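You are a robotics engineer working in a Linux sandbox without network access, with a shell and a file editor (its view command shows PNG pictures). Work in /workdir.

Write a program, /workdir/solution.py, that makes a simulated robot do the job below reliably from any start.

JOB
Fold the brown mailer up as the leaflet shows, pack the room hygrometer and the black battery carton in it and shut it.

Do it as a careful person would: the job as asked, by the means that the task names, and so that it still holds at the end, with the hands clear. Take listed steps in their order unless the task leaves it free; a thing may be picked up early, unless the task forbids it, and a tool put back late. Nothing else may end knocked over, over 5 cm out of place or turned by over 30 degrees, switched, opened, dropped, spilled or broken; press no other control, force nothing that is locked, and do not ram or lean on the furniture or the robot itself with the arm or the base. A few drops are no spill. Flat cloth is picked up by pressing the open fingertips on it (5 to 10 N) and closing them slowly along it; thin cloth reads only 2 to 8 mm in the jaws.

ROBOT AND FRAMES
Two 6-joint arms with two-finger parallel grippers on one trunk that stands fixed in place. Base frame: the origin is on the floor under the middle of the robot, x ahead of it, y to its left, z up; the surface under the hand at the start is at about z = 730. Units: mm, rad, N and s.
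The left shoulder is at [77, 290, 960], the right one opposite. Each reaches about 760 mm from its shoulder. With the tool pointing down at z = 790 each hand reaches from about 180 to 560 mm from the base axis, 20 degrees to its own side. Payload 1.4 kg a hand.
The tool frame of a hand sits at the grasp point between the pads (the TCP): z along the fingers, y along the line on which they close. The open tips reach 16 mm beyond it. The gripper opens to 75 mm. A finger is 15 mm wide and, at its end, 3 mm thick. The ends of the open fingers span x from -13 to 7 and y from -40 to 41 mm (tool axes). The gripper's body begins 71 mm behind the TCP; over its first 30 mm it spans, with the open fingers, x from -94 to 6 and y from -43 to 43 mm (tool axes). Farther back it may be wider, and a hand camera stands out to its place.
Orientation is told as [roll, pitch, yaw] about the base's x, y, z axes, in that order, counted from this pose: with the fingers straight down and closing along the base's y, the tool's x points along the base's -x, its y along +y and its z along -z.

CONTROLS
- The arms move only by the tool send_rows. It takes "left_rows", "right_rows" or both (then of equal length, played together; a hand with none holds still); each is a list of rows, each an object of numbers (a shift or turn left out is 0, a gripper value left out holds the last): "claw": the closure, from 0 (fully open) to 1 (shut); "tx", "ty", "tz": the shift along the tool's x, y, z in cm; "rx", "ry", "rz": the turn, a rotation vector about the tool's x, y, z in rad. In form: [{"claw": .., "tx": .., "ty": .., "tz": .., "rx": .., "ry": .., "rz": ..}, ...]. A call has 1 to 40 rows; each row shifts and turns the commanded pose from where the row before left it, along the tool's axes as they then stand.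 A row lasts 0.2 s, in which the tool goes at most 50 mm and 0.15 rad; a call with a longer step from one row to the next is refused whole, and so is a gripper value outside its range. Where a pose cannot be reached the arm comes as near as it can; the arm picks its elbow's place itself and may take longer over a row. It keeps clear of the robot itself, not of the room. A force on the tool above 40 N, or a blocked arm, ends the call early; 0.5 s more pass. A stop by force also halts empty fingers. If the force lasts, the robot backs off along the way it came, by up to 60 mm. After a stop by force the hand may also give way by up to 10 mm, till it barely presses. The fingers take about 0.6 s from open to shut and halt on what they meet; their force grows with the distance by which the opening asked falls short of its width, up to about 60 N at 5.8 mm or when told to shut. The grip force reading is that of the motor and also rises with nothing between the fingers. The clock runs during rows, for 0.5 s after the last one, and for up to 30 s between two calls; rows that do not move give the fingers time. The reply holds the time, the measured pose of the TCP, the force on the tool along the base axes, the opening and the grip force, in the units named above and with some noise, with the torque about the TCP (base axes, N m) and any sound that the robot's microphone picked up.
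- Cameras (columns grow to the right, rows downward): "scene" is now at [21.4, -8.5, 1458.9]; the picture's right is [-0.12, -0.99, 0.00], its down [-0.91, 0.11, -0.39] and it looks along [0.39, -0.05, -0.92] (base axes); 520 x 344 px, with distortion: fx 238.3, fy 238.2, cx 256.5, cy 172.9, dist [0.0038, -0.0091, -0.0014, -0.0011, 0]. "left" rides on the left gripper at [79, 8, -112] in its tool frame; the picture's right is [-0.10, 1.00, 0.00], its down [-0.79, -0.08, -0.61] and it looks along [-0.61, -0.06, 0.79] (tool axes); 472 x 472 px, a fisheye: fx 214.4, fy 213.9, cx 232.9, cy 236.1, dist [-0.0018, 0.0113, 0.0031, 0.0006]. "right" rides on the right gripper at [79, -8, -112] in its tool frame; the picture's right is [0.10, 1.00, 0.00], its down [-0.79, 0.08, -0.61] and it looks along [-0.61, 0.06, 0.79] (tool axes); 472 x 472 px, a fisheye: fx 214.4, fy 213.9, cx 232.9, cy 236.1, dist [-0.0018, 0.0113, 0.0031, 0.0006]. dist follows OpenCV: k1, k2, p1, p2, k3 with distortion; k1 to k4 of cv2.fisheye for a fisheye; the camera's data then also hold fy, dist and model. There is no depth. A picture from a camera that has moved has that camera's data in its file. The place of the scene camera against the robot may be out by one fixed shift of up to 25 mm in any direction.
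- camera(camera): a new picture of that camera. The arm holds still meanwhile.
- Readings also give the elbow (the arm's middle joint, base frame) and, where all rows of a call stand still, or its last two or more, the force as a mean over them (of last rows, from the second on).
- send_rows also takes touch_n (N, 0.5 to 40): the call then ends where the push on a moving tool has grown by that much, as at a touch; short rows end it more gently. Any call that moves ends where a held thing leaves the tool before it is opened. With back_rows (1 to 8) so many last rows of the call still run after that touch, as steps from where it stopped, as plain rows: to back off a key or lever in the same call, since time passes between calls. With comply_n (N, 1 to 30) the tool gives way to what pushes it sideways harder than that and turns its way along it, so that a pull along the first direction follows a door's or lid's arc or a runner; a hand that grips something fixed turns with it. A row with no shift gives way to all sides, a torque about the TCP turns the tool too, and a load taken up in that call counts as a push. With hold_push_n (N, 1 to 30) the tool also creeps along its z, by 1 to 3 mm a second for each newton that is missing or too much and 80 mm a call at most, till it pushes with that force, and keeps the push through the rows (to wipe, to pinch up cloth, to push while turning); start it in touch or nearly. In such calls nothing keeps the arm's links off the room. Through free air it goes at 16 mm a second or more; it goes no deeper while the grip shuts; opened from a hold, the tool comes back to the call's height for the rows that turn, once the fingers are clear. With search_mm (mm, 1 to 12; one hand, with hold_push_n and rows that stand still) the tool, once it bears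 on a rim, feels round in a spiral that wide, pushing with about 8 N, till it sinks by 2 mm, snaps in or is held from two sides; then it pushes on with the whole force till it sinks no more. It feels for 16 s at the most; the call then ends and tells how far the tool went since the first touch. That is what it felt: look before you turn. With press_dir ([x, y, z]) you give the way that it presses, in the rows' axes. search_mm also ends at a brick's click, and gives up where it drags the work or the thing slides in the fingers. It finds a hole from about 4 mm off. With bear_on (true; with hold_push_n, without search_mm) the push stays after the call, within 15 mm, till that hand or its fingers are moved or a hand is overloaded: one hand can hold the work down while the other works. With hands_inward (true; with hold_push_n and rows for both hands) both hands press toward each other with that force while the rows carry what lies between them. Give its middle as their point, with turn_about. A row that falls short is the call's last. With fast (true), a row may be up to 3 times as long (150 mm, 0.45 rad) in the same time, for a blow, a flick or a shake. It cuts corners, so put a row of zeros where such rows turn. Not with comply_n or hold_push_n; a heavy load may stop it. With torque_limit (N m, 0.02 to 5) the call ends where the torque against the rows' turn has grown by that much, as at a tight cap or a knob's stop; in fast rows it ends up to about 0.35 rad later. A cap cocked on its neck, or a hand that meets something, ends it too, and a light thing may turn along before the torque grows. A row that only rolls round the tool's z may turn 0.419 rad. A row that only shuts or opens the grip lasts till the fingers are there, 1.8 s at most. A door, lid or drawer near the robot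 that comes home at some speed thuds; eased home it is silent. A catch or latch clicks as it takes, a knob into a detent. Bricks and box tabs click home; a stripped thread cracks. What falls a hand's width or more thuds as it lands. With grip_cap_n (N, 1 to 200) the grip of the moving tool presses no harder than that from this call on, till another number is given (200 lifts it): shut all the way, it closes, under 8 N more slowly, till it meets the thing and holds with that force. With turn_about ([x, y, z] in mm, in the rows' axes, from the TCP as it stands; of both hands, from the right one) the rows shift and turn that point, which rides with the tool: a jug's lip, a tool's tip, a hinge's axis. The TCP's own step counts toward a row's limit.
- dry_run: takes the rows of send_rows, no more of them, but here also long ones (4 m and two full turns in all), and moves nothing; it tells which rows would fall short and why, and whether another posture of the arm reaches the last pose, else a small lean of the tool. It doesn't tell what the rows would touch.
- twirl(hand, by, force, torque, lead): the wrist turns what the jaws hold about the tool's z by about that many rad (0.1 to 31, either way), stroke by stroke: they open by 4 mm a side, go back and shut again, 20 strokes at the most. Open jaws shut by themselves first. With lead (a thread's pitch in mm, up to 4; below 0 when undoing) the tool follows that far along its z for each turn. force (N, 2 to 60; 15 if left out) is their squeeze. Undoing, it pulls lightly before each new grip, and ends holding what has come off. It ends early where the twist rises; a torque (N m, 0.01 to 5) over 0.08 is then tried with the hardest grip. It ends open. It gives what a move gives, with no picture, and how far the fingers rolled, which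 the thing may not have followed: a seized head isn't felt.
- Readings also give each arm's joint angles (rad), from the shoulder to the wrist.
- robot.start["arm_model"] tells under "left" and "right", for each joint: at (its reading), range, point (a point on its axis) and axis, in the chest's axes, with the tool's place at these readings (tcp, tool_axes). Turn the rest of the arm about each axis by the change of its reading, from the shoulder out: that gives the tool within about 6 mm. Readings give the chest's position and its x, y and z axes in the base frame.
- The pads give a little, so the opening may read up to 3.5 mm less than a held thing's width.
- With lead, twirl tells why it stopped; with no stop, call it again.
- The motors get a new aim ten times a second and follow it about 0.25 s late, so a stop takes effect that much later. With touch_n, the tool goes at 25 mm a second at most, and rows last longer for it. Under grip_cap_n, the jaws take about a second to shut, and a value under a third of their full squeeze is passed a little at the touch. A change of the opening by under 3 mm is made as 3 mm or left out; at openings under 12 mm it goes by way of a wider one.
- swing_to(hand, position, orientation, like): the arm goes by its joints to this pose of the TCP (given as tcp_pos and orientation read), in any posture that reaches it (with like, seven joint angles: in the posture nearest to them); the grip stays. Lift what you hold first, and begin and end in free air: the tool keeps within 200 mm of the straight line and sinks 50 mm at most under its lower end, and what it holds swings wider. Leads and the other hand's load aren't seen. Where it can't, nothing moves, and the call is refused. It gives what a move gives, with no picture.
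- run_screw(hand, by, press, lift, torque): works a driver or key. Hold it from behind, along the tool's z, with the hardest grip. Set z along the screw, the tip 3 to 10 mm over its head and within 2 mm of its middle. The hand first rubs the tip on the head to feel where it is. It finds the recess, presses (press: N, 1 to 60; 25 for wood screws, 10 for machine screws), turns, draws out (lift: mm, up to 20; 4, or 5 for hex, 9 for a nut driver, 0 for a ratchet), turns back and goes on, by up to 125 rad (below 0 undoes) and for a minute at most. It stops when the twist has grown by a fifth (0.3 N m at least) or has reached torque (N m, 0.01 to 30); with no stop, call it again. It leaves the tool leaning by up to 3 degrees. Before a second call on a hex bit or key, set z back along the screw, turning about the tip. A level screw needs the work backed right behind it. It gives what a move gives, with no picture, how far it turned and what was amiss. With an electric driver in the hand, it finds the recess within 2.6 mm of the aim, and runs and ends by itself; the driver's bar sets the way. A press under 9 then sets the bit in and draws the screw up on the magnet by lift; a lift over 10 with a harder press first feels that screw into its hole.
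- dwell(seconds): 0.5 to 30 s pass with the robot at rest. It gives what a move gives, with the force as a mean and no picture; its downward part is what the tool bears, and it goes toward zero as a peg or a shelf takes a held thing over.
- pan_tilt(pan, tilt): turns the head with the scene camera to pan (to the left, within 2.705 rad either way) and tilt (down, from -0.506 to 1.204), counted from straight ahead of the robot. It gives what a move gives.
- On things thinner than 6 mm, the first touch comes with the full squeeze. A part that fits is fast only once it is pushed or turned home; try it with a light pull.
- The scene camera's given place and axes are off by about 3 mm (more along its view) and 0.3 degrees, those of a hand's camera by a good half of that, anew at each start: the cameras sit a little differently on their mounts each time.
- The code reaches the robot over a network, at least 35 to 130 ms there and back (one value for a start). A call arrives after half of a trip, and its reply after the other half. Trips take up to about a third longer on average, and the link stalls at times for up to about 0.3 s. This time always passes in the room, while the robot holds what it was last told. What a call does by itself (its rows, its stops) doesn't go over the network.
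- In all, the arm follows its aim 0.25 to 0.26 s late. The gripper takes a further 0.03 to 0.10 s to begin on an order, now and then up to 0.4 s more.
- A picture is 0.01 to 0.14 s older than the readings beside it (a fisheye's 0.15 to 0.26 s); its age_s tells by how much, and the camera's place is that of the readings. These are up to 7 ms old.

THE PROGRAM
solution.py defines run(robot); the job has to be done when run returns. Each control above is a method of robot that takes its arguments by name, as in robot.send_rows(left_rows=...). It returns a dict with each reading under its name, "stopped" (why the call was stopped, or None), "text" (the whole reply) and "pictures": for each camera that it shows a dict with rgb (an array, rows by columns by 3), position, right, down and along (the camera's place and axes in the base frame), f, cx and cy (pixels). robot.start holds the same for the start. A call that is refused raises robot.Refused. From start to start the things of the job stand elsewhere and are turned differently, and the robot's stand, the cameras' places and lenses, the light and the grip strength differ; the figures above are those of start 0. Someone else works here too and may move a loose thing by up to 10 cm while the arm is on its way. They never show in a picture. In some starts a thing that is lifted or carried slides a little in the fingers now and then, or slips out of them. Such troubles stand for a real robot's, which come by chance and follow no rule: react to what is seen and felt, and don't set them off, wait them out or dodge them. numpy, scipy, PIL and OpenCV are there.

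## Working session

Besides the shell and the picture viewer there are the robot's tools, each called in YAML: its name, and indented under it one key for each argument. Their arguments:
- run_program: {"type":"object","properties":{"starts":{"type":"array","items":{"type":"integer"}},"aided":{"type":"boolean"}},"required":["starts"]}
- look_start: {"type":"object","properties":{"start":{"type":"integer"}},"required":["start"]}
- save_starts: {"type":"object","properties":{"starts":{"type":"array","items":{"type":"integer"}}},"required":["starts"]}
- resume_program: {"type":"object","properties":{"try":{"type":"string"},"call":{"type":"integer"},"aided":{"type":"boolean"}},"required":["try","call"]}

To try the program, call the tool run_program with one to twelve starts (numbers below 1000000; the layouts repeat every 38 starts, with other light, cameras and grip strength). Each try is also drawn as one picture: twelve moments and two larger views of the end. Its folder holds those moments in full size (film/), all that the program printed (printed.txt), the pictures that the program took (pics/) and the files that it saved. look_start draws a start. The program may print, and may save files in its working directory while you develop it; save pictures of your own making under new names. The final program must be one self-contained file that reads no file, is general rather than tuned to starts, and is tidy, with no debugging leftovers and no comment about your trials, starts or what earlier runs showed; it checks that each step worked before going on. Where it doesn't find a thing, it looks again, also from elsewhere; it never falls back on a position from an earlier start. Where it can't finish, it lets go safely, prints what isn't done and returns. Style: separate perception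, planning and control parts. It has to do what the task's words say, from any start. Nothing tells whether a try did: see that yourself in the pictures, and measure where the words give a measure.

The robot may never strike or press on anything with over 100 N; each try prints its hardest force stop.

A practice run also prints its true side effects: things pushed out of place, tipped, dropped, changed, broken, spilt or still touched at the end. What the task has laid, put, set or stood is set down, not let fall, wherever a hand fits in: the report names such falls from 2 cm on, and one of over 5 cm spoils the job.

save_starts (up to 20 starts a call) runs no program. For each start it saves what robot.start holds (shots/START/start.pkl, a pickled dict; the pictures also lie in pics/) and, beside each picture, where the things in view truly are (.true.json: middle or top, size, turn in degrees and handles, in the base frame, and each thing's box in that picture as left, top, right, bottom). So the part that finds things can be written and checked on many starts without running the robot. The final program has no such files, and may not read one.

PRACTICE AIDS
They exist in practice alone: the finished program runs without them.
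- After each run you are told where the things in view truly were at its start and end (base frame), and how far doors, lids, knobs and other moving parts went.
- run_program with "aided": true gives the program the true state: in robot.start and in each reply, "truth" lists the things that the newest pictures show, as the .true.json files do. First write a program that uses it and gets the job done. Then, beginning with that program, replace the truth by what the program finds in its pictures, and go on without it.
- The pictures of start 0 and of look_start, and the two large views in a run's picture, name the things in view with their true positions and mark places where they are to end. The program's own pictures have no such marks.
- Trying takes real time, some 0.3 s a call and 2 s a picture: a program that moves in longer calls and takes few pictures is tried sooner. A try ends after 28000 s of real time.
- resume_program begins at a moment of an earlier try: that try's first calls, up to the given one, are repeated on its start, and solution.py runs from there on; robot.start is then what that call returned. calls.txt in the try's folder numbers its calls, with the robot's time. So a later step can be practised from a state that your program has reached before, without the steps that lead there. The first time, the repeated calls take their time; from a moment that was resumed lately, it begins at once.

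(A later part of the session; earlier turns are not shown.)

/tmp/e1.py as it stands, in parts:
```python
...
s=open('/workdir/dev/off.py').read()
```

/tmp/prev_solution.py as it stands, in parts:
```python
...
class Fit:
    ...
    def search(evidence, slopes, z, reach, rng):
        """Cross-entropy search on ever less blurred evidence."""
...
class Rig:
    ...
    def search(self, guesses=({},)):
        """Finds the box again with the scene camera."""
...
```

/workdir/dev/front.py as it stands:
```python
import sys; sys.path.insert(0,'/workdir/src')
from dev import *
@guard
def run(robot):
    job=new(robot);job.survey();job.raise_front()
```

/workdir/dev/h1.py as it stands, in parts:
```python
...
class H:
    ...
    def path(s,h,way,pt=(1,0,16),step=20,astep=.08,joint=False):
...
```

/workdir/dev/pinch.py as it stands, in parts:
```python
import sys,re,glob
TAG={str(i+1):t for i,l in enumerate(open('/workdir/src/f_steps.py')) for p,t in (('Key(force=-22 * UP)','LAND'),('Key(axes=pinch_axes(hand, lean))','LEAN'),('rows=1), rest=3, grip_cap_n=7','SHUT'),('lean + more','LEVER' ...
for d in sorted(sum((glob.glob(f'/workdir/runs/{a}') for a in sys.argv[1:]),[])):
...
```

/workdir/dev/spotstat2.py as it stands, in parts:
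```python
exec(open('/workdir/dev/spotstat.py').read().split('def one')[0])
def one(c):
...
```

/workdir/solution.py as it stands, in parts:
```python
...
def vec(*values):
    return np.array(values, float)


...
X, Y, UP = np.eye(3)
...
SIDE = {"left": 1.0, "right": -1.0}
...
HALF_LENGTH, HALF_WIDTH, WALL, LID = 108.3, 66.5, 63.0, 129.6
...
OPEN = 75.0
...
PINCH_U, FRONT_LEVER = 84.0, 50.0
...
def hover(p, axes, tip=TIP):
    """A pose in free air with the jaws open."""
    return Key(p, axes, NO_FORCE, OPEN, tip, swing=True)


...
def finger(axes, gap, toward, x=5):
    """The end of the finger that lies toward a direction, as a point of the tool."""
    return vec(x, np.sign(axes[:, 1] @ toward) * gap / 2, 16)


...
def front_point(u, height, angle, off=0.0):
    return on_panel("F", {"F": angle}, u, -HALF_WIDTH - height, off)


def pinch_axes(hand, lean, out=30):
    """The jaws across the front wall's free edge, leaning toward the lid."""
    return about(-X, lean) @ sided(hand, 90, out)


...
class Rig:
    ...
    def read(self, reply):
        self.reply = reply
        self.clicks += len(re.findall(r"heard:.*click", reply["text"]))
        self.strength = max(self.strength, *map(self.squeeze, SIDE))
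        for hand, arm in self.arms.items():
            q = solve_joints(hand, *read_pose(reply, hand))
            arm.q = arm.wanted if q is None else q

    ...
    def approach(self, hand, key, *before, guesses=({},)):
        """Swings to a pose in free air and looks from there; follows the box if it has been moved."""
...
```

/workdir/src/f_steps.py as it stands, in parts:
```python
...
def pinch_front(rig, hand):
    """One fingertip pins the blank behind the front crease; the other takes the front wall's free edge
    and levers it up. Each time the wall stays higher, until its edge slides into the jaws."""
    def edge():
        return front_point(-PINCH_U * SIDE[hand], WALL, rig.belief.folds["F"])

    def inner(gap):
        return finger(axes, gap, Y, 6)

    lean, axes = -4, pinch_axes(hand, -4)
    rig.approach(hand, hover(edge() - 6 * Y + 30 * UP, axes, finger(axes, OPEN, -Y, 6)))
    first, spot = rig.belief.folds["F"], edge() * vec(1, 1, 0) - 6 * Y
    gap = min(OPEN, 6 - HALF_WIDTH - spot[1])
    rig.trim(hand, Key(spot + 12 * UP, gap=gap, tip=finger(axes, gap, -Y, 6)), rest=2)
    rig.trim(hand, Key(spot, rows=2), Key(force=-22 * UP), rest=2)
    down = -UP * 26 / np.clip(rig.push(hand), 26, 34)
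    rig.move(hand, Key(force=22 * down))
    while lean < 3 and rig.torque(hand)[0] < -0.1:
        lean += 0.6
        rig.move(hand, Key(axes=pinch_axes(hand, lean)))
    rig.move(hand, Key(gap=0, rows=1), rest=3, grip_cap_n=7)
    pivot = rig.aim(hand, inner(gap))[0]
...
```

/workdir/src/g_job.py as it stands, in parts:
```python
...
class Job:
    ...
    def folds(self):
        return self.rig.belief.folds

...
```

```bash
cd /workdir && cp -r src src_bak_0730 && python3 - <<'EOF'
import sys; sys.path.insert(0,'/workdir/dev')
p='/workdir/src/f_steps.py';s=open(p).read()
old='''    def edge():
        return front_point(-PINCH_U * SIDE[hand], WALL, rig.belief.folds["F"])
'''
new='''    def outside_edge():
        u, v, z = front_point(-PINCH_U * SIDE[hand], WALL, rig.belief.folds["F"])
        return vec(u, max(v - 15, pin - OPEN), z)
'''
assert old in s; s=s.replace(old,new)
old='''    lean, axes = -4, pinch_axes(hand, -4)
    rig.approach(hand, hover(edge() - 6 * Y + 30 * UP, axes, finger(axes, OPEN, -Y, 6)))
    first, spot = rig.belief.folds["F"], edge() * vec(1, 1, 0) - 6 * Y
    gap = min(OPEN, 6 - HALF_WIDTH - spot[1])
'''
new='''    lean, axes, pin = -4, pinch_axes(hand, -4), 6 - HALF_WIDTH
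    rig.approach(hand, hover(outside_edge() + 30 * UP, axes, finger(axes, OPEN, -Y, 6)))
    first, spot = rig.belief.folds["F"], outside_edge() * vec(1, 1, 0)
    gap = pin - spot[1]
'''
assert old in s; s=s.replace(old,new)
open(p,'w').write(s)
EOF
grep -n "def front_point" -A6 src/*.py; python3 -c "
import sys; sys.path.insert(0,'/workdir/src')
from g_job import *
for a in (0,5,12,20,37,50): print(a, front_point(84,WALL,a), max(front_point(84,WALL,a)[1]-15,6-HALF_WIDTH-OPEN))"
cp dev/front.py solution.py
```

```text
src/d_plan.py:58:def front_point(u, height, angle, off=0.0):
src/d_plan.py-59-    return on_panel("F", {"F": angle}, u, -HALF_WIDTH - height, off)
src/d_plan.py-60-
src/d_plan.py-61-
src/d_plan.py-62-def pinch_axes(hand, lean, out=30):
src/d_plan.py-63-    """The jaws across the front wall's free edge, leaning toward the lid."""
src/d_plan.py-64-    return about(-X, lean) @ sided(hand, 90, out)
0 [  84.  -129.5    1.4] -135.5
5 [  84.         -129.26026598    6.89081179] -135.5
12 [  84.         -128.12329885   14.49843652] -135.5
20 [  84.         -125.70063511   22.94726903] -135.5
37 [  84.         -116.81403713   39.31434646] -131.81403713297945
50 [  84.         -106.99561941   49.66079992] -121.99561941025198
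```

run_program:
  starts: [5020,5028,5052,4057,4054,4064]
  aided: true

```text
start 5020: the program ran to its end; ended at 257 s after 146 calls; force stops 0; side effects: none; picture: runs/138_start5020/film.png
truly, at the start (base frame, mm): brown mailer middle [387.0, 26.0, 731.0], turned -123.0 degrees; room hygrometer middle [334.0, 314.0, 740.0], turned 144.0 degrees; brown mailer inside top [390.0, 24.0, 733.0], turned -123.0 degrees; black battery carton middle [332.0, -293.0, 738.0], turned -59.0 degrees; brown mailer right outer wall middle [311.0, -92.0, 731.0], turned to 0.0 degrees (shut 90.0, open 0.0); brown mailer right wall top middle [292.0, -121.0, 731.0], turned to 0.0 degrees (shut 90.0, open 0.0); brown mailer front wall middle [305.0, 79.0, 731.0], turned to 0.0 degrees (shut 90.0, open 0.0); brown mailer right inner wall middle [273.0, -150.0, 731.0], turned to 0.0 degrees (shut 90.0, open 0.0); brown mailer right back ear middle [395.0, -140.0, 731.0], turned to 0.0 degrees (shut 90.0, open 0.0); brown mailer right front ear middle [232.0, -35.0, 731.0], turned to -0.0 degrees (shut 90.0, open 0.0); brown mailer left front ear middle [379.0, 192.0, 731.0], turned to -0.0 degrees (shut 90.0, open 0.0); brown mailer left outer wall middle [463.0, 144.0, 731.0], turned to 0.0 degrees (shut 90.0, open 0.0); brown mailer back wall middle [469.0, -27.0, 731.0], turned to -0.0 degrees (shut 90.0, open 0.0); brown mailer left wall top middle [482.0, 173.0, 731.0], turned to 0.0 degrees (shut 90.0, open 0.0); brown mailer right lid wing middle [486.0, -182.0, 731.0], turned to 0.0 degrees (shut 90.0, open 0.0); brown mailer left inner wall middle [500.0, 202.0, 731.0], turned to 0.0 degrees (shut 90.0, open 0.0)
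truly, at the end (base frame, mm): brown mailer middle [383.0, 20.0, 732.0], turned -89.0 degrees; room hygrometer middle [334.0, 314.0, 740.0], turned 144.0 degrees; brown mailer inside top [387.0, 20.0, 733.0], turned -89.0 degrees; black battery carton middle [332.0, -293.0, 738.0], turned -59.0 degrees; brown mailer left front ear middle [283.0, 153.0, 732.0], turned to 0.2 degrees (shut 90.0, open 0.0); brown mailer front wall middle [285.0, 18.0, 732.0], turned to 0.0 degrees (shut 90.0, open 0.0); brown mailer left outer wall middle [380.0, 160.0, 732.0], turned to -0.0 degrees (shut 90.0, open 0.0); brown mailer left wall top middle [379.0, 195.0, 732.0], turned to 0.1 degrees (shut 90.0, open 0.0); brown mailer left inner wall middle [379.0, 229.0, 732.0], turned to -0.0 degrees (shut 90.0, open 0.0); brown mailer left back ear middle [477.0, 156.0, 732.0], turned to 0.0 degrees (shut 90.0, open 0.0); brown mailer back wall middle [481.0, 22.0, 732.0], turned to -0.0 degrees (shut 90.0, open 0.0); brown mailer right front ear middle [289.0, -117.0, 732.0], turned to 0.0 degrees (shut 90.0, open 0.0); brown mailer right outer wall middle [386.0, -120.0, 732.0], turned to 0.0 degrees (shut 90.0, open 0.0); blue plug middle [424.0, -450.0, 736.0], turned 0.0 degrees; brown mailer right wall top middle [386.0, -155.0, 732.0], turned to 0.0 degrees (shut 90.0, open 0.0); brown mailer left lid wing middle [576.0, 144.0, 732.0], turned to 0.0 degrees (shut 90.0, open 0.0)
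truly, parts that move: brown mailer right outer wall turns from 90 (shut) to 0 (open) degrees: 0 at the start, 0 to 0 on the way, 0 at the end; brown mailer right wall top turns from 90 (shut) to 0 (open) degrees: 0 at the start, 0 to 0 on the way, 0 at the end; brown mailer front wall turns from 90 (shut) to 0 (open) degrees: 0 at the start, 0 to 11.3 on the way, 0 at the end; brown mailer right inner wall turns from 90 (shut) to 0 (open) degrees: 0 at the start, 0 to 0 on the way, 0 at the end; brown mailer right back ear turns from 90 (shut) to 0 (open) degrees: 0 at the start, 0 to 0 on the way, 0 at the end; brown mailer right front ear turns from 90 (shut) to 0 (open) degrees: -0 at the start, -0 to -0 on the way, 0 at the end; brown mailer left front ear turns from 90 (shut) to 0 (open) degrees: -0 at the start, -0 to 0.2 on the way, 0.2 at the end; brown mailer left outer wall turns from 90 (shut) to 0 (open) degrees: 0 at the start, 0 to 0 on the way, -0 at the end

start 5028: the program ran to its end; ended at 219 s after 115 calls; force stops 0; side effects: none; picture: runs/138_start5028/film.png
truly, at the start (base frame, mm): brown mailer middle [281.0, -85.0, 731.0], turned -64.0 degrees; room hygrometer middle [260.0, 321.0, 740.0], turned 28.0 degrees; brown mailer inside top [284.0, -84.0, 733.0], turned -64.0 degrees; black battery carton middle [302.0, -367.0, 738.0], turned 179.0 degrees; shield roof middle [395.0, 448.0, 738.0], turned -90.0 degrees; spacer middle [384.0, 550.0, 743.0], turned -90.0 degrees; spacer middle [428.0, 550.0, 743.0], turned -90.0 degrees; thumb nut middle [468.0, 480.0, 737.0], turned -90.0 degrees; thumb nut middle [468.0, 420.0, 737.0], turned -90.0 degrees; brown mailer right outer wall middle [343.0, -211.0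, 731.0], turned to 0.0 degrees (shut 90.0, open 0.0); brown mailer right wall top middle [359.0, -242.0, 731.0], turned to 0.0 degrees (shut 90.0, open 0.0); right peg strip middle [450.0, 550.0, 736.0], turned -90.0 degrees; spacer middle [472.0, 550.0, 743.0], turned -90.0 degrees; brown mailer right inner wall middle [374.0, -273.0, 731.0], turned to 0.0 degrees (shut 90.0, open 0.0); brown mailer right back ear middle [427.0, -163.0, 731.0], turned to 0.0 degrees (shut 90.0, open 0.0); brown mailer right front ear middle [254.0, -249.0, 731.0], turned to -0.0 degrees (shut 90.0, open 0.0)
truly, at the end (base frame, mm): brown mailer middle [352.0, 78.0, 732.0], turned -106.0 degrees; room hygrometer middle [260.0, 321.0, 740.0], turned 28.0 degrees; brown mailer inside top [356.0, 77.0, 733.0], turned -106.0 degrees; black battery carton middle [302.0, -367.0, 738.0], turned 179.0 degrees; brown mailer left front ear middle [315.0, 229.0, 759.0], turned to 0.1 degrees (shut 90.0, open 0.0); brown mailer front wall middle [277.0, 100.0, 760.0], turned to 67.3 degrees (shut 90.0, open 0.0); brown mailer left outer wall middle [392.0, 213.0, 732.0], turned to 0.1 degrees (shut 90.0, open 0.0); brown mailer left wall top middle [402.0, 246.0, 732.0], turned to 0.0 degrees (shut 90.0, open 0.0); brown mailer left inner wall middle [411.0, 279.0, 732.0], turned to 0.2 degrees (shut 90.0, open 0.0); brown mailer left back ear middle [483.0, 180.0, 732.0], turned to 0.1 degrees (shut 90.0, open 0.0); brown mailer back wall middle [447.0, 51.0, 732.0], turned to -0.0 degrees (shut 90.0, open 0.0); brown mailer right front ear middle [240.0, -29.0, 759.0], turned to 0.0 degrees (shut 90.0, open 0.0); brown mailer right outer wall middle [313.0, -56.0, 732.0], turned to 0.0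 degrees (shut 90.0, open 0.0); blue plug middle [374.0, -500.0, 736.0], turned 0.0 degrees; brown mailer right wall top middle [303.0, -90.0, 732.0], turned to 0.2 degrees (shut 90.0, open 0.0); red plug middle [413.0, -528.0, 736.0], turned 0.0 degrees
truly, parts that move: brown mailer right outer wall turns from 90 (shut) to 0 (open) degrees: 0 at the start, 0 to 0 on the way, 0 at the end; brown mailer right wall top turns from 90 (shut) to 0 (open) degrees: 0 at the start, 0 to 0.2 on the way, 0.2 at the end; brown mailer right inner wall turns from 90 (shut) to 0 (open) degrees: 0 at the start, 0 to 0 on the way, 0 at the end; brown mailer right back ear turns from 90 (shut) to 0 (open) degrees: 0 at the start, 0 to 0 on the way, -0 at the end; brown mailer right front ear turns from 90 (shut) to 0 (open) degrees: -0 at the start, -0 to 0.1 on the way, 0 at the end; brown mailer left back ear turns from 90 (shut) to 0 (open) degrees: 0 at the start, 0 to 0.1 on the way, 0.1 at the end; brown mailer left inner wall turns from 90 (shut) to 0 (open) degrees: 0 at the start, 0 to 0.3 on the way, 0.2 at the end; brown mailer left wall top turns from 90 (shut) to 0 (open) degrees: 0 at the start, 0 to 0 on the way, 0 at the end

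start 5052: the program ran to its end; ended at 173 s after 117 calls; force stops 0; side effects: none; picture: runs/138_start5052/film.png
truly, at the start (base frame, mm): brown mailer middle [454.0, 24.0, 731.0], turned -136.0 degrees; room hygrometer middle [491.0, 297.0, 740.0], turned -106.0 degrees; brown mailer inside top [457.0, 21.0, 733.0], turned -136.0 degrees; black battery carton middle [458.0, -345.0, 738.0], turned 143.0 degrees; brown mailer right wall top middle [328.0, -97.0, 731.0], turned to 0.0 degrees (shut 90.0, open 0.0); brown mailer right inner wall middle [304.0, -121.0, 731.0], turned to 0.0 degrees (shut 90.0, open 0.0); brown mailer right outer wall middle [353.0, -73.0, 731.0], turned to 0.0 degrees (shut 90.0, open 0.0); brown mailer front wall middle [386.0, 95.0, 731.0], turned to 0.0 degrees (shut 90.0, open 0.0); brown mailer right front ear middle [290.0, 0.0, 731.0], turned to -0.0 degrees (shut 90.0, open 0.0); brown mailer right back ear middle [424.0, -139.0, 731.0], turned to 0.0 degrees (shut 90.0, open 0.0); brown mailer left front ear middle [484.0, 187.0, 731.0], turned to -0.0 degrees (shut 90.0, open 0.0); brown mailer left outer wall middle [555.0, 122.0, 731.0], turned to 0.0 degrees (shut 90.0, open 0.0); brown mailer left wall top middle [580.0, 146.0, 731.0], turned to 0.0 degrees (shut 90.0, open 0.0); brown mailer back wall middle [522.0, -46.0, 731.0], turned to -0.0 degrees (shut 90.0, open 0.0); brown mailer right lid wing middle [503.0, -201.0, 731.0], turned to 0.0 degrees (shut 90.0, open 0.0); brown mailer left inner wall middle [604.0, 170.0, 731.0], turned to 0.0 degrees (shut 90.0, open 0.0)
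truly, at the end (base frame, mm): brown mailer middle [453.0, 26.0, 732.0], turned -137.0 degrees; room hygrometer middle [491.0, 297.0, 740.0], turned -106.0 degrees; brown mailer inside top [456.0, 23.0, 733.0], turned -137.0 degrees; black battery carton middle [458.0, -345.0, 738.0], turned 143.0 degrees; brown mailer right front ear middle [303.0, -11.0, 760.0], turned to -1.2 degrees (shut 90.0, open 0.0); brown mailer front wall middle [401.0, 82.0, 761.0], turned to 71.6 degrees (shut 90.0, open 0.0); brown mailer right outer wall middle [351.0, -70.0, 732.0], turned to 0.1 degrees (shut 90.0, open 0.0); brown mailer right wall top middle [326.0, -94.0, 732.0], turned to -0.0 degrees (shut 90.0, open 0.0); brown mailer right inner wall middle [301.0, -117.0, 732.0], turned to -0.0 degrees (shut 90.0, open 0.0); brown mailer right back ear middle [421.0, -137.0, 732.0], turned to 0.0 degrees (shut 90.0, open 0.0); brown mailer back wall middle [521.0, -45.0, 732.0], turned to -0.0 degrees (shut 90.0, open 0.0); brown mailer left front ear middle [499.0, 174.0, 760.0], turned to -1.2 degrees (shut 90.0, open 0.0); brown mailer left outer wall middle [555.0, 122.0, 732.0], turned to 0.0 degrees (shut 90.0, open 0.0); brown mailer left wall top middle [581.0, 146.0, 732.0], turned to 0.0 degrees (shut 90.0, open 0.0); brown mailer right lid wing middle [500.0, -199.0, 732.0], turned to 0.0 degrees (shut 90.0, open 0.0); brown mailer left back ear middle [618.0, 48.0, 732.0], turned to 0.0 degrees (shut 90.0, open 0.0)
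truly, parts that move: brown mailer right wall top turns from 90 (shut) to 0 (open) degrees: 0 at the start, 0 to 0 on the way, -0 at the end; brown mailer right inner wall turns from 90 (shut) to 0 (open) degrees: 0 at the start, 0 to 0 on the way, -0 at the end; brown mailer right outer wall turns from 90 (shut) to 0 (open) degrees: 0 at the start, 0 to 0.1 on the way, 0.1 at the end; brown mailer front wall turns from 90 (shut) to 0 (open) degrees: 0 at the start, 0 to 134.9 on the way, 71.6 at the end; brown mailer right front ear turns from 90 (shut) to 0 (open) degrees: -0 at the start, -1.2 to -0 on the way, -1.2 at the end; brown mailer right back ear turns from 90 (shut) to 0 (open) degrees: 0 at the start, 0 to 0 on the way, 0 at the end; brown mailer left front ear turns from 90 (shut) to 0 (open) degrees: -0 at the start, -1.2 to -0 on the way, -1.2 at the end; brown mailer left outer wall turns from 90 (shut) to 0 (open) degrees: 0 at the start, 0 to 0 on the way, 0 at the end

start 4057: the program ran to its end; ended at 289 s after 169 calls; force stops 0; side effects: none; picture: runs/138_start4057/film.png
truly, at the start (base frame, mm): brown mailer middle [273.0, 132.0, 731.0], turned -64.0 degrees; room hygrometer middle [280.0, 402.0, 740.0], turned -145.0 degrees; brown mailer inside top [276.0, 134.0, 733.0], turned -64.0 degrees; black battery carton middle [270.0, -261.0, 738.0], turned -8.0 degrees; blue plug middle [374.0, -400.0, 736.0], turned 0.0 degrees; red plug middle [413.0, -428.0, 736.0], turned 0.0 degrees; yellow plug middle [452.0, -400.0, 736.0], turned 0.0 degrees; green plug middle [491.0, -430.0, 735.0], turned 0.0 degrees; brown mailer left back ear middle [299.0, 296.0, 731.0], turned to 0.0 degrees (shut 90.0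, open 0.0); brown mailer left outer wall middle [210.0, 257.0, 731.0], turned to 0.0 degrees (shut 90.0, open 0.0); brown mailer left wall top middle [195.0, 289.0, 731.0], turned to 0.0 degrees (shut 90.0, open 0.0); brown mailer back wall middle [361.0, 176.0, 731.0], turned to -0.0 degrees (shut 90.0, open 0.0); brown mailer left lid wing middle [394.0, 327.0, 731.0], turned to 0.0 degrees (shut 90.0, open 0.0); brown mailer left inner wall middle [179.0, 319.0, 731.0], turned to 0.0 degrees (shut 90.0, open 0.0); brown mailer lid middle [447.0, 219.0, 731.0], turned to 0.0 degrees (shut 90.0, open 0.0); brown mailer left front ear middle [126.0, 210.0, 731.0], turned to -0.0 degrees (shut 90.0, open 0.0)
truly, at the end (base frame, mm): brown mailer middle [318.0, 75.0, 732.0], turned -121.0 degrees; room hygrometer middle [280.0, 402.0, 740.0], turned -145.0 degrees; brown mailer inside top [321.0, 73.0, 733.0], turned -121.0 degrees; black battery carton middle [270.0, -261.0, 738.0], turned -8.0 degrees; brown mailer left front ear middle [306.0, 240.0, 742.0], turned to 0.1 degrees (shut 90.0, open 0.0); brown mailer front wall middle [236.0, 124.0, 742.0], turned to 19.9 degrees (shut 90.0, open 0.0); brown mailer left outer wall middle [390.0, 196.0, 732.0], turned to 0.0 degrees (shut 90.0, open 0.0); brown mailer left wall top middle [408.0, 225.0, 732.0], turned to -0.0 degrees (shut 90.0, open 0.0); brown mailer left inner wall middle [425.0, 255.0, 732.0], turned to 0.1 degrees (shut 90.0, open 0.0); brown mailer left back ear middle [470.0, 142.0, 732.0], turned to 0.0 degrees (shut 90.0, open 0.0); brown mailer back wall middle [402.0, 25.0, 732.0], turned to -0.0 degrees (shut 90.0, open 0.0); brown mailer right front ear middle [167.0, 8.0, 742.0],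 turned to 0.2 degrees (shut 90.0, open 0.0); brown mailer right outer wall middle [246.0, -45.0, 732.0], turned to 0.0 degrees (shut 90.0, open 0.0); blue plug middle [374.0, -400.0, 736.0], turned 0.0 degrees; brown mailer right wall top middle [229.0, -75.0, 732.0], turned to 0.1 degrees (shut 90.0, open 0.0); red plug middle [413.0, -428.0, 736.0], turned 0.0 degrees
truly, parts that move: brown mailer left back ear turns from 90 (shut) to 0 (open) degrees: 0 at the start, 0 to 0 on the way, 0 at the end; brown mailer left outer wall turns from 90 (shut) to 0 (open) degrees: 0 at the start, 0 to 0.1 on the way, 0 at the end; brown mailer left wall top turns from 90 (shut) to 0 (open) degrees: 0 at the start, 0 to 0 on the way, -0 at the end; brown mailer back wall turns from 90 (shut) to 0 (open) degrees: -0 at the start, -0.1 to -0 on the way, -0 at the end; brown mailer left lid wing turns from 90 (shut) to 0 (open) degrees: 0 at the start, 0 to 0 on the way, 0 at the end; brown mailer left inner wall turns from 90 (shut) to 0 (open) degrees: 0 at the start, 0 to 0.1 on the way, 0.1 at the end; brown mailer lid turns from 90 (shut) to 0 (open) degrees: 0 at the start, 0 to 0 on the way, 0 at the end; brown mailer left front ear turns from 90 (shut) to 0 (open) degrees: -0 at the start, -0 to 0.1 on the way, 0.1 at the end

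start 4054: the program ran to its end; ended at 207 s after 126 calls; force stops 0; side effects: none; picture: runs/138_start4054/film.png
truly, at the start (base frame, mm): brown mailer middle [314.0, 4.0, 731.0], turned -67.0 degrees; room hygrometer middle [316.0, 338.0, 740.0], turned -164.0 degrees; brown mailer inside top [317.0, 6.0, 733.0], turned -67.0 degrees; black battery carton middle [366.0, -301.0, 738.0], turned 16.0 degrees; brown mailer right outer wall middle [369.0, -124.0, 731.0], turned to 0.0 degrees (shut 90.0, open 0.0); brown mailer right wall top middle [383.0, -156.0, 731.0], turned to 0.0 degrees (shut 90.0, open 0.0); brown mailer left back ear middle [349.0, 166.0, 731.0], turned to 0.0 degrees (shut 90.0, open 0.0); brown mailer right inner wall middle [396.0, -188.0, 731.0], turned to 0.0 degrees (shut 90.0, open 0.0); brown mailer right front ear middle [278.0, -158.0, 731.0], turned to -0.0 degrees (shut 90.0, open 0.0); brown mailer left lid wing middle [446.0, 192.0, 731.0], turned to 0.0 degrees (shut 90.0, open 0.0); brown mailer left outer wall middle [258.0, 133.0, 731.0], turned to 0.0 degrees (shut 90.0, open 0.0); brown mailer right back ear middle [456.0, -81.0, 731.0], turned to 0.0 degrees (shut 90.0, open 0.0); brown mailer left wall top middle [244.0, 165.0, 731.0], turned to 0.0 degrees (shut 90.0, open 0.0); brown mailer left inner wall middle [231.0, 196.0, 731.0], turned to 0.0 degrees (shut 90.0, open 0.0); brown mailer back wall middle [404.0, 43.0, 731.0], turned to -0.0 degrees (shut 90.0, open 0.0); brown mailer front wall middle [224.0, -35.0, 731.0], turned to 0.0 degrees (shut 90.0, open 0.0)
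truly, at the end (base frame, mm): brown mailer middle [379.0, 17.0, 732.0], turned -85.0 degrees; room hygrometer middle [316.0, 338.0, 740.0], turned -164.0 degrees; brown mailer inside top [383.0, 17.0, 733.0], turned -85.0 degrees; black battery carton middle [366.0, -301.0, 738.0], turned 16.0 degrees; brown mailer right front ear middle [314.0, -124.0, 760.0], turned to 0.0 degrees (shut 90.0, open 0.0); brown mailer front wall middle [302.0, 10.0, 761.0], turned to 68.8 degrees (shut 90.0, open 0.0); brown mailer right outer wall middle [391.0, -122.0, 732.0], turned to 0.0 degrees (shut 90.0, open 0.0); brown mailer right wall top middle [394.0, -157.0, 732.0], turned to 0.1 degrees (shut 90.0, open 0.0); brown mailer right inner wall middle [397.0, -191.0, 732.0], turned to -0.0 degrees (shut 90.0, open 0.0); brown mailer right back ear middle [487.0, -109.0, 732.0], turned to 0.0 degrees (shut 90.0, open 0.0); brown mailer back wall middle [477.0, 26.0, 732.0], turned to -0.0 degrees (shut 90.0, open 0.0); brown mailer left front ear middle [290.0, 145.0, 760.0], turned to 0.0 degrees (shut 90.0, open 0.0); brown mailer left outer wall middle [367.0, 157.0, 732.0], turned to 0.0 degrees (shut 90.0, open 0.0); brown mailer left wall top middle [364.0, 191.0, 732.0], turned to -0.0 degrees (shut 90.0, open 0.0); shield roof middle [445.0, 498.0, 738.0], turned -90.0 degrees; brown mailer left back ear middle [464.0, 160.0, 732.0], turned to 0.0 degrees (shut 90.0, open 0.0)
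truly, parts that move: brown mailer right outer wall turns from 90 (shut) to 0 (open) degrees: 0 at the start, 0 to 0 on the way, 0 at the end; brown mailer right wall top turns from 90 (shut) to 0 (open) degrees: 0 at the start, 0 to 0.1 on the way, 0.1 at the end; brown mailer left back ear turns from 90 (shut) to 0 (open) degrees: 0 at the start, 0 to 0 on the way, 0 at the end; brown mailer right inner wall turns from 90 (shut) to 0 (open) degrees: 0 at the start, 0 to 0 on the way, -0 at the end; brown mailer right front ear turns from 90 (shut) to 0 (open) degrees: -0 at the start, -0 to 0.1 on the way, 0 at the end; brown mailer left lid wing turns from 90 (shut) to 0 (open) degrees: 0 at the start, 0 to 0 on the way, 0 at the end; brown mailer left outer wall turns from 90 (shut) to 0 (open) degrees: 0 at the start, 0 to 0 on the way, 0 at the end; brown mailer right back ear turns from 90 (shut) to 0 (open) degrees: 0 at the start, 0 to 0 on the way, 0 at the end

start 4064: the program ran to its end; ended at 219 s after 142 calls; force stops 1, the hardest at 40 N; side effects: none; picture: runs/138_start4064/film.png
truly, at the start (base frame, mm): brown mailer middle [454.0, 24.0, 731.0], turned -136.0 degrees; room hygrometer middle [491.0, 297.0, 740.0], turned -106.0 degrees; brown mailer inside top [457.0, 21.0, 733.0], turned -136.0 degrees; black battery carton middle [458.0, -345.0, 738.0], turned 143.0 degrees; brown mailer front wall middle [386.0, 95.0, 731.0], turned to 0.0 degrees (shut 90.0, open 0.0); brown mailer right inner wall middle [304.0, -121.0, 731.0], turned to 0.0 degrees (shut 90.0, open 0.0); brown mailer right wall top middle [328.0, -97.0, 731.0], turned to 0.0 degrees (shut 90.0, open 0.0); brown mailer right back ear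 middle [424.0, -139.0, 731.0], turned to 0.0 degrees (shut 90.0, open 0.0); brown mailer right outer wall middle [353.0, -73.0, 731.0], turned to 0.0 degrees (shut 90.0, open 0.0); brown mailer left front ear middle [484.0, 187.0, 731.0], turned to -0.0 degrees (shut 90.0, open 0.0); brown mailer right lid wing middle [503.0, -201.0, 731.0], turned to 0.0 degrees (shut 90.0, open 0.0); brown mailer right front ear middle [290.0, 0.0, 731.0], turned to -0.0 degrees (shut 90.0, open 0.0); brown mailer left outer wall middle [555.0, 122.0, 731.0], turned to 0.0 degrees (shut 90.0, open 0.0); brown mailer left wall top middle [580.0, 146.0, 731.0], turned to 0.0 degrees (shut 90.0, open 0.0); brown mailer back wall middle [522.0, -46.0, 731.0], turned to -0.0 degrees (shut 90.0, open 0.0); brown mailer left inner wall middle [604.0, 170.0, 731.0], turned to 0.0 degrees (shut 90.0, open 0.0)
truly, at the end (base frame, mm): brown mailer middle [452.0, 21.0, 732.0], turned -135.0 degrees; room hygrometer middle [491.0, 297.0, 740.0], turned -106.0 degrees; brown mailer inside top [455.0, 18.0, 733.0], turned -135.0 degrees; black battery carton middle [458.0, -345.0, 738.0], turned 143.0 degrees; brown mailer right front ear middle [303.0, -21.0, 760.0], turned to 0.0 degrees (shut 90.0, open 0.0); brown mailer front wall middle [397.0, 76.0, 761.0], turned to 69.1 degrees (shut 90.0, open 0.0); brown mailer right outer wall middle [354.0, -79.0, 732.0], turned to 0.2 degrees (shut 90.0, open 0.0); brown mailer right wall top middle [330.0, -104.0, 732.0], turned to -0.0 degrees (shut 90.0, open 0.0); brown mailer right inner wall middle [306.0, -128.0, 732.0], turned to -0.0 degrees (shut 90.0, open 0.0); brown mailer right back ear middle [427.0, -143.0, 732.0], turned to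 0.0 degrees (shut 90.0, open 0.0); brown mailer left front ear middle [492.0, 171.0, 760.0], turned to 0.0 degrees (shut 90.0, open 0.0); brown mailer back wall middle [522.0, -48.0, 732.0], turned to -0.0 degrees (shut 90.0, open 0.0); brown mailer left outer wall middle [550.0, 121.0, 732.0], turned to 0.0 degrees (shut 90.0, open 0.0); brown mailer left wall top middle [575.0, 146.0, 732.0], turned to -0.0 degrees (shut 90.0, open 0.0); brown mailer right lid wing middle [507.0, -202.0, 732.0], turned to 0.0 degrees (shut 90.0, open 0.0); brown mailer left back ear middle [616.0, 49.0, 732.0], turned to 0.0 degrees (shut 90.0, open 0.0)
truly, parts that move: brown mailer front wall turns from 90 (shut) to 0 (open) degrees: 0 at the start, 0 to 129.3 on the way, 69.1 at the end; brown mailer right inner wall turns from 90 (shut) to 0 (open) degrees: 0 at the start, 0 to 0 on the way, -0 at the end; brown mailer right wall top turns from 90 (shut) to 0 (open) degrees: 0 at the start, 0 to 0 on the way, -0 at the end; brown mailer right back ear turns from 90 (shut) to 0 (open) degrees: 0 at the start, 0 to 0 on the way, 0 at the end; brown mailer right outer wall turns from 90 (shut) to 0 (open) degrees: 0 at the start, 0 to 0.6 on the way, 0.2 at the end; brown mailer left front ear turns from 90 (shut) to 0 (open) degrees: -0 at the start, -0 to -0 on the way, 0 at the end; brown mailer right lid wing turns from 90 (shut) to 0 (open) degrees: 0 at the start, 0 to 0 on the way, 0 at the end; brown mailer right front ear turns from 90 (shut) to 0 (open) degrees: -0 at the start, -0 to -0 on the way, 0 at the end
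```

```bash
cd /workdir && cp sol_135.py solution.py; for d in runs/138_*; do echo $d $(grep -A1 'pinch_front:169' $d/log.txt | grep -o 'F~[-0-9]*([-0-9]*)' | tr '\n' ' ') $(grep 'EXC' $d/log.txt | cut -c1-100); done
```

```text
runs/138_start4054
runs/138_start4057 EXC Trouble('the front wall does not stay up') ['run:5', 'raise_front:66']
runs/138_start4064
runs/138_start5020 EXC Trouble('the front wall does not stay up') ['run:5', 'raise_front:66']
runs/138_start5028
runs/138_start5052
```

```bash
cd /workdir && cat > dev/strokes.py <<'EOF'
import sys,glob,re
for d in sorted(glob.glob(f'/workdir/runs/{int(sys.argv[1]):03d}_start*')):
    out=[];prev=''
    for l in open(d+'/log.txt'):
        m=re.search(r'LOOK (\w).* s[-\d,]+ .*F~[-\d]+\(([-\d]+)\)',l)
        if m: out.append(m[1]+m[2])
        if l.startswith(('EXC','!!')): out.append(l[:60].strip())
    print(d.split('start')[1],*out)
EOF
python3 dev/strokes.py 138; awk '/== mark/{n++} n>=3 && n<=4' runs/138_start5020/log.txt | cut -c1-130;  awk '/== mark/{n++} n>=2 && n<=3' runs/138_start4057/log.txt | cut -c1-130
```

```text
4054 r0 r0 r4 r21 r32 r69
4057 l0 l0 l0 l0 l0 l0 l20 EXC Trouble('the front wall does not stay up') ['run:5', 'ra
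4064 r0 r4 r8 r26 r38 r69
5020 l0 l0 l0 l0 l0 l0 l0 EXC Trouble('the front wall does not stay up') ['run:5', 'ra
5028 l1 l4 l22 l35 l67
5052 r0 r6 r24 r37 r72
== mark 46   pinch_front 381,19,-90 t88
47 pinch_front:148 l -87,-137,29 e-3,-1,-3 F-1,1,1 g75 box3,0,2,y-1   
48 LOOK l q0.55 c1 n121 tip -89,-135,29 box2,0,2,y-1 
49 pinch_front:151 l -84,-135,12 e0,0,0 F-1,1,2 g75 box2,0,2,y-1   
50 pinch_front:152 l -95,-148,-10 e-11,-13,-10 r-2,3,0 F1,0,18 g74 box2,0,2,y-1   
51 pinch_front:154 l -95,-148,-11 e-11,-13,-11 r-2,3,0 F1,1,18 g74 box2,0,2,y-1   
52 pinch_front:157 l -96,-147,-10 e-12,-12,-10 r-2,3,0 F2,0,17 g74 box2,0,2,y-1   
53 pinch_front:157 l -96,-147,-10 e-12,-11,-10 r-2,4,0 F1,0,16 g74 box2,0,2,y-1   
54 pinch_front:157 l -96,-147,-10 e-12,-11,-10 r-1,3,0 F1,-1,16 g74 box2,0,2,y-1   
55 pinch_front:157 l -96,-147,-10 e-12,-11,-10 r-1,4,0 F0,-4,17 g75 box2,0,2,y-1   
56 pinch_front:158 l -97,-144,-10 e-13,-8,-10 r-1,4,-1 F0,-3,17 g62/7 box2,-1,2,y-1   
57 pinch_front:162 l -95,-78,-10 e-11,-17,-12 r-3,3,-1 F-1,-2,22 g62/7 box1,0,2,y0 F=4 CLEAR 0,510,49 
58 pinch_front:162 l -95,-77,-9 e-11,-17,-12 r-3,3,0 F-1,-2,20 g61/13 box1,1,2,y1 F=11  
59 pinch_front:162 l -96,-71,-12 e-12,-10,-14 r-2,3,0 F-1,0,12 g42 box0,1,2,y1 F=0  
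60 pinch_front:162 l -96,-67,-17 e-12,-6,-19 r0,3,-2 F-1,-1,8 g8 box0,0,2,y1   
61 pinch_front:167 l -97,-77,-10 e-13,-17,-12 r-2,4,-3 F0,-4,11 g0 box0,0,2,y1   
62 pinch_front:169 l -84,-58,22 e0,3,0 F0,1,-2 g75 box1,1,2,y1   
63 pinch_front:170 l -82,-60,74 e2,0,2 F1,3,-1 g75 box1,1,2,y1   
64 LOOK l q0.56 c1 n128 s52,48,51,51 tip -81,-60,75 box3,0,2,y-0  F~1(0)/0.6
   better_plac:20 place 380,20,-95 cost 5+2 here 382,20,-89 7+5 edge 196
65 lay_out:42 r 495,-126,239 e-2,-4,-1 F0,-2,0 g75 box3,0,2,y-0   
== mark 65   pinch_front 382,20,-89 t120
66 pinch_front:148 l -86,-138,30 e-2,-2,-3 F-1,0,2 g75 box3,0,2,y-0   
67 LOOK l q0.55 c1 n119 tip -88,-137,30 box2,1,2,y-0 
68 pinch_front:151 l -84,-134,13 e0,1,1 F-1,1,1 g75 box2,1,2,y-0   
69 pinch_front:152 l -97,-149,-10 e-13,-14,-10 r-2,3,0 F1,0,18 g75 box2,1,2,y-0   
70 pinch_front:154 l -97,-149,-10 e-13,-14,-10 r-2,3,0 F1,1,19 g75 box2,1,2,y-0   
71 pinch_front:157 l -97,-148,-10 e-13,-12,-10 r-2,3,0 F0,2,19 g75 box2,1,2,y-0   
72 pinch_front:157 l -97,-147,-10 e-13,-12,-10 r-2,3,0 F-1,-3,18 g75 box2,1,2,y-0   
73 pinch_front:157 l -98,-147,-10 e-14,-12,-10 r-2,3,0 F-1,-4,19 g75 box2,1,2,y-0   
74 pinch_front:158 l -98,-146,-10 e-14,-10,-10 r-1,3,-1 F-1,-3,19 g61/10 box2,-1,2,y-0   
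75 pinch_front:162 l -97,-80,-10 e-13,-20,-13 r-4,3,0 F-2,-3,23 g61/8 box1,0,2,y1 F=4 CLEAR -2,512,47 
76 pinch_front:162 l -97,-80,-9 e-13,-19,-12 r-4,3,0 F-1,-1,20 g59/15 box1,1,2,y1 F=11  
77 pinch_front:162 l -97,-73,-11 e-13,-13,-14 r-3,3,0 F0,0,12 g39 box0,0,2,y2 F=0  
78 pinch_front:162 l -97,-73,-13 e-13,-12,-16 r-2,4,-1 F-1,-2,10 g18 box0,-1,2,y2   
79 pinch_front:167 l -97,-74,-13 e-13,-14,-16 r-2,3,-2 F0,-3,11 g0/22 box0,-2,2,y2   
80 pinch_front:169 l -84,-58,21 e0,2,-1 F-1,1,-1 g75 box1,2,2,y1   
81 pinch_front:170 l -83,-61,74 e1,0,1 F1,4,1 g75 box1,2,2,y1   
82 LOOK l q0.54 c0 n126 s45,42,45,45 tip -83,-60,74 box3,0,2,y-1  F~1(0)/0.6
   better_plac:20 place 380,20,-100 cost 2+4 here 383,21,-87 7+6 edge 196
83 lay_out:42 r 492,-143,239 e-2,-4,-1 F0,-1,-1 g75 box3,0,2,y-1   
== mark 52   pinch_front 311,74,-121 t102
53 pinch_front:148 l -84,-138,30 e0,-2,-1 F2,0,1 g75 box0,7,2,y-0   
54 LOOK l q0.57 c1 n105 tip -84,-139,31 box0,7,2,y-0 
55 pinch_front:151 l -85,-135,12 e-1,0,0 F0,0,2 g75 box0,7,2,y-0   
56 pinch_front:152 l -85,-140,-1 e-1,-4,-1 F1,0,24 g75 box0,7,2,y-0   
57 pinch_front:154 l -85,-140,-1 e-1,-4,-1 F0,0,23 g75 box0,7,2,y-0   
58 pinch_front:157 l -85,-139,0 e-1,-4,0 F0,2,18 g75 box0,7,2,y-0   
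59 pinch_front:157 l -84,-139,0 e0,-4,0 F-1,0,18 g75 box0,7,2,y-0   
60 pinch_front:157 l -84,-139,-1 e0,-4,-1 F0,0,19 g75 box0,7,2,y-0   
61 pinch_front:157 l -84,-139,-1 e0,-4,-1 F-1,-3,19 g75 box0,7,2,y-0   
62 pinch_front:157 l -84,-139,-1 e0,-3,-1 F-1,-5,22 g75 box0,7,2,y-0   
63 pinch_front:158 l -85,-136,-1 e-1,-1,-1 F-1,-5,19 g68/6 box-1,6,2,y-0   
64 pinch_front:162 l -83,-68,0 e1,-7,-1 F-2,-2,23 g68/6 box-1,6,2,y-0 F=4  
65 pinch_front:162 l -84,-69,0 e0,-9,-1 F-2,-1,20 g61/13 box-1,6,2,y-0 F=12  
66 pinch_front:162 l -84,-66,-3 e0,-6,-4 F0,0,16 g43 box0,5,2,y-0 F=0  
67 pinch_front:162 l -85,-60,-12 e-1,0,-13 F0,-2,11 g4 box-1,2,2,y1   
68 pinch_front:167 l -85,-72,-2 e-1,-12,-3 F0,-4,13 g0/31 box-1,2,2,y1   
69 pinch_front:169 l -86,-59,21 e-2,2,0 F1,-1,-1 g75 box-2,6,2,y-0   
70 pinch_front:170 l -83,-61,71 e1,-1,0 F-1,3,0 g75 box-2,6,2,y-0   
71 LOOK l q0.59 c0 n116 s55,52,56,56 tip -82,-62,71 box0,5,2,y0  F~0(0)/0.6
   better_plac:20 place 310,80,-120 cost 0+9 here 313,74,-121 0+17 edge 98
72 lay_out:42 r 497,249,242 e0,0,2 F0,0,0 g75 box0,5,2,y0   
== mark 72   pinch_front 313,74,-121 t134
73 pinch_front:148 l -85,-138,29 e-1,-3,-2 F0,0,1 g75 box0,5,2,y0   
74 LOOK l q0.57 c1 n103 tip -84,-138,30 box0,5,2,y0 
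75 pinch_front:151 l -84,-136,11 e0,0,-1 F0,0,1 g75 box0,5,2,y0   
76 pinch_front:152 l -85,-138,0 e-1,-3,0 F0,1,24 g74 box0,5,2,y0   
77 pinch_front:154 l -85,-138,0 e-1,-3,0 F0,2,24 g74 box0,5,2,y0   
78 pinch_front:157 l -85,-138,-1 e-1,-2,-1 F1,0,21 g74 box0,5,2,y0   
79 pinch_front:157 l -85,-138,-1 e-1,-2,-1 F1,0,21 g74 box0,5,2,y0   
80 pinch_front:157 l -85,-138,0 e-1,-2,0 F0,-1,19 g74 box0,5,2,y0   
81 pinch_front:157 l -85,-138,-1 e-1,-2,-1 F-1,-2,21 g74 box0,5,2,y0   
82 pinch_front:157 l -85,-138,0 e-1,-2,0 F0,-7,23 g74 box0,5,2,y0   
83 pinch_front:158 l -85,-140,0 e-1,-5,0 F-1,-5,21 g60/5 box0,5,2,y0   
84 pinch_front:162 l -83,-62,0 e1,-1,-2 F1,2,18 g28 box-1,4,2,y0   
85 pinch_front:162 l -84,-67,-1 e0,-7,-3 F0,1,18 g9 box-1,4,2,y0   
86 pinch_front:162 l -84,-72,-2 e0,-11,-3 F-1,-1,15 g0/43 box-1,2,2,y0   
87 pinch_front:162 l -83,-75,0 e1,-14,-1 r-4,0,0 F0,-3,13 g0/43 box-1,2,2,y0   
88 pinch_front:167 l -83,-75,0 e1,-14,-1 r-4,0,0 F0,-5,13 g0/42 box-1,2,2,y0   
89 pinch_front:169 l -85,-57,23 e-1,4,2 F0,0,-2 g75 box-1,5,2,y0   
90 pinch_front:170 l -85,-58,72 e-1,2,1 F0,3,-1 g75 box-1,5,2,y0   
91 LOOK l q0.57 c1 n120 s51,49,51,51 tip -85,-55,73 box-1,8,2,y0  F~1(0)/0.5
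   better_plac:20 place 310,80,-120 cost 0+11 here 310,76,-121 0+16 edge 98
92 lay_out:42 r 497,254,243 e1,0,3 F0,1,0 g75 box-1,8,2,y0   
```

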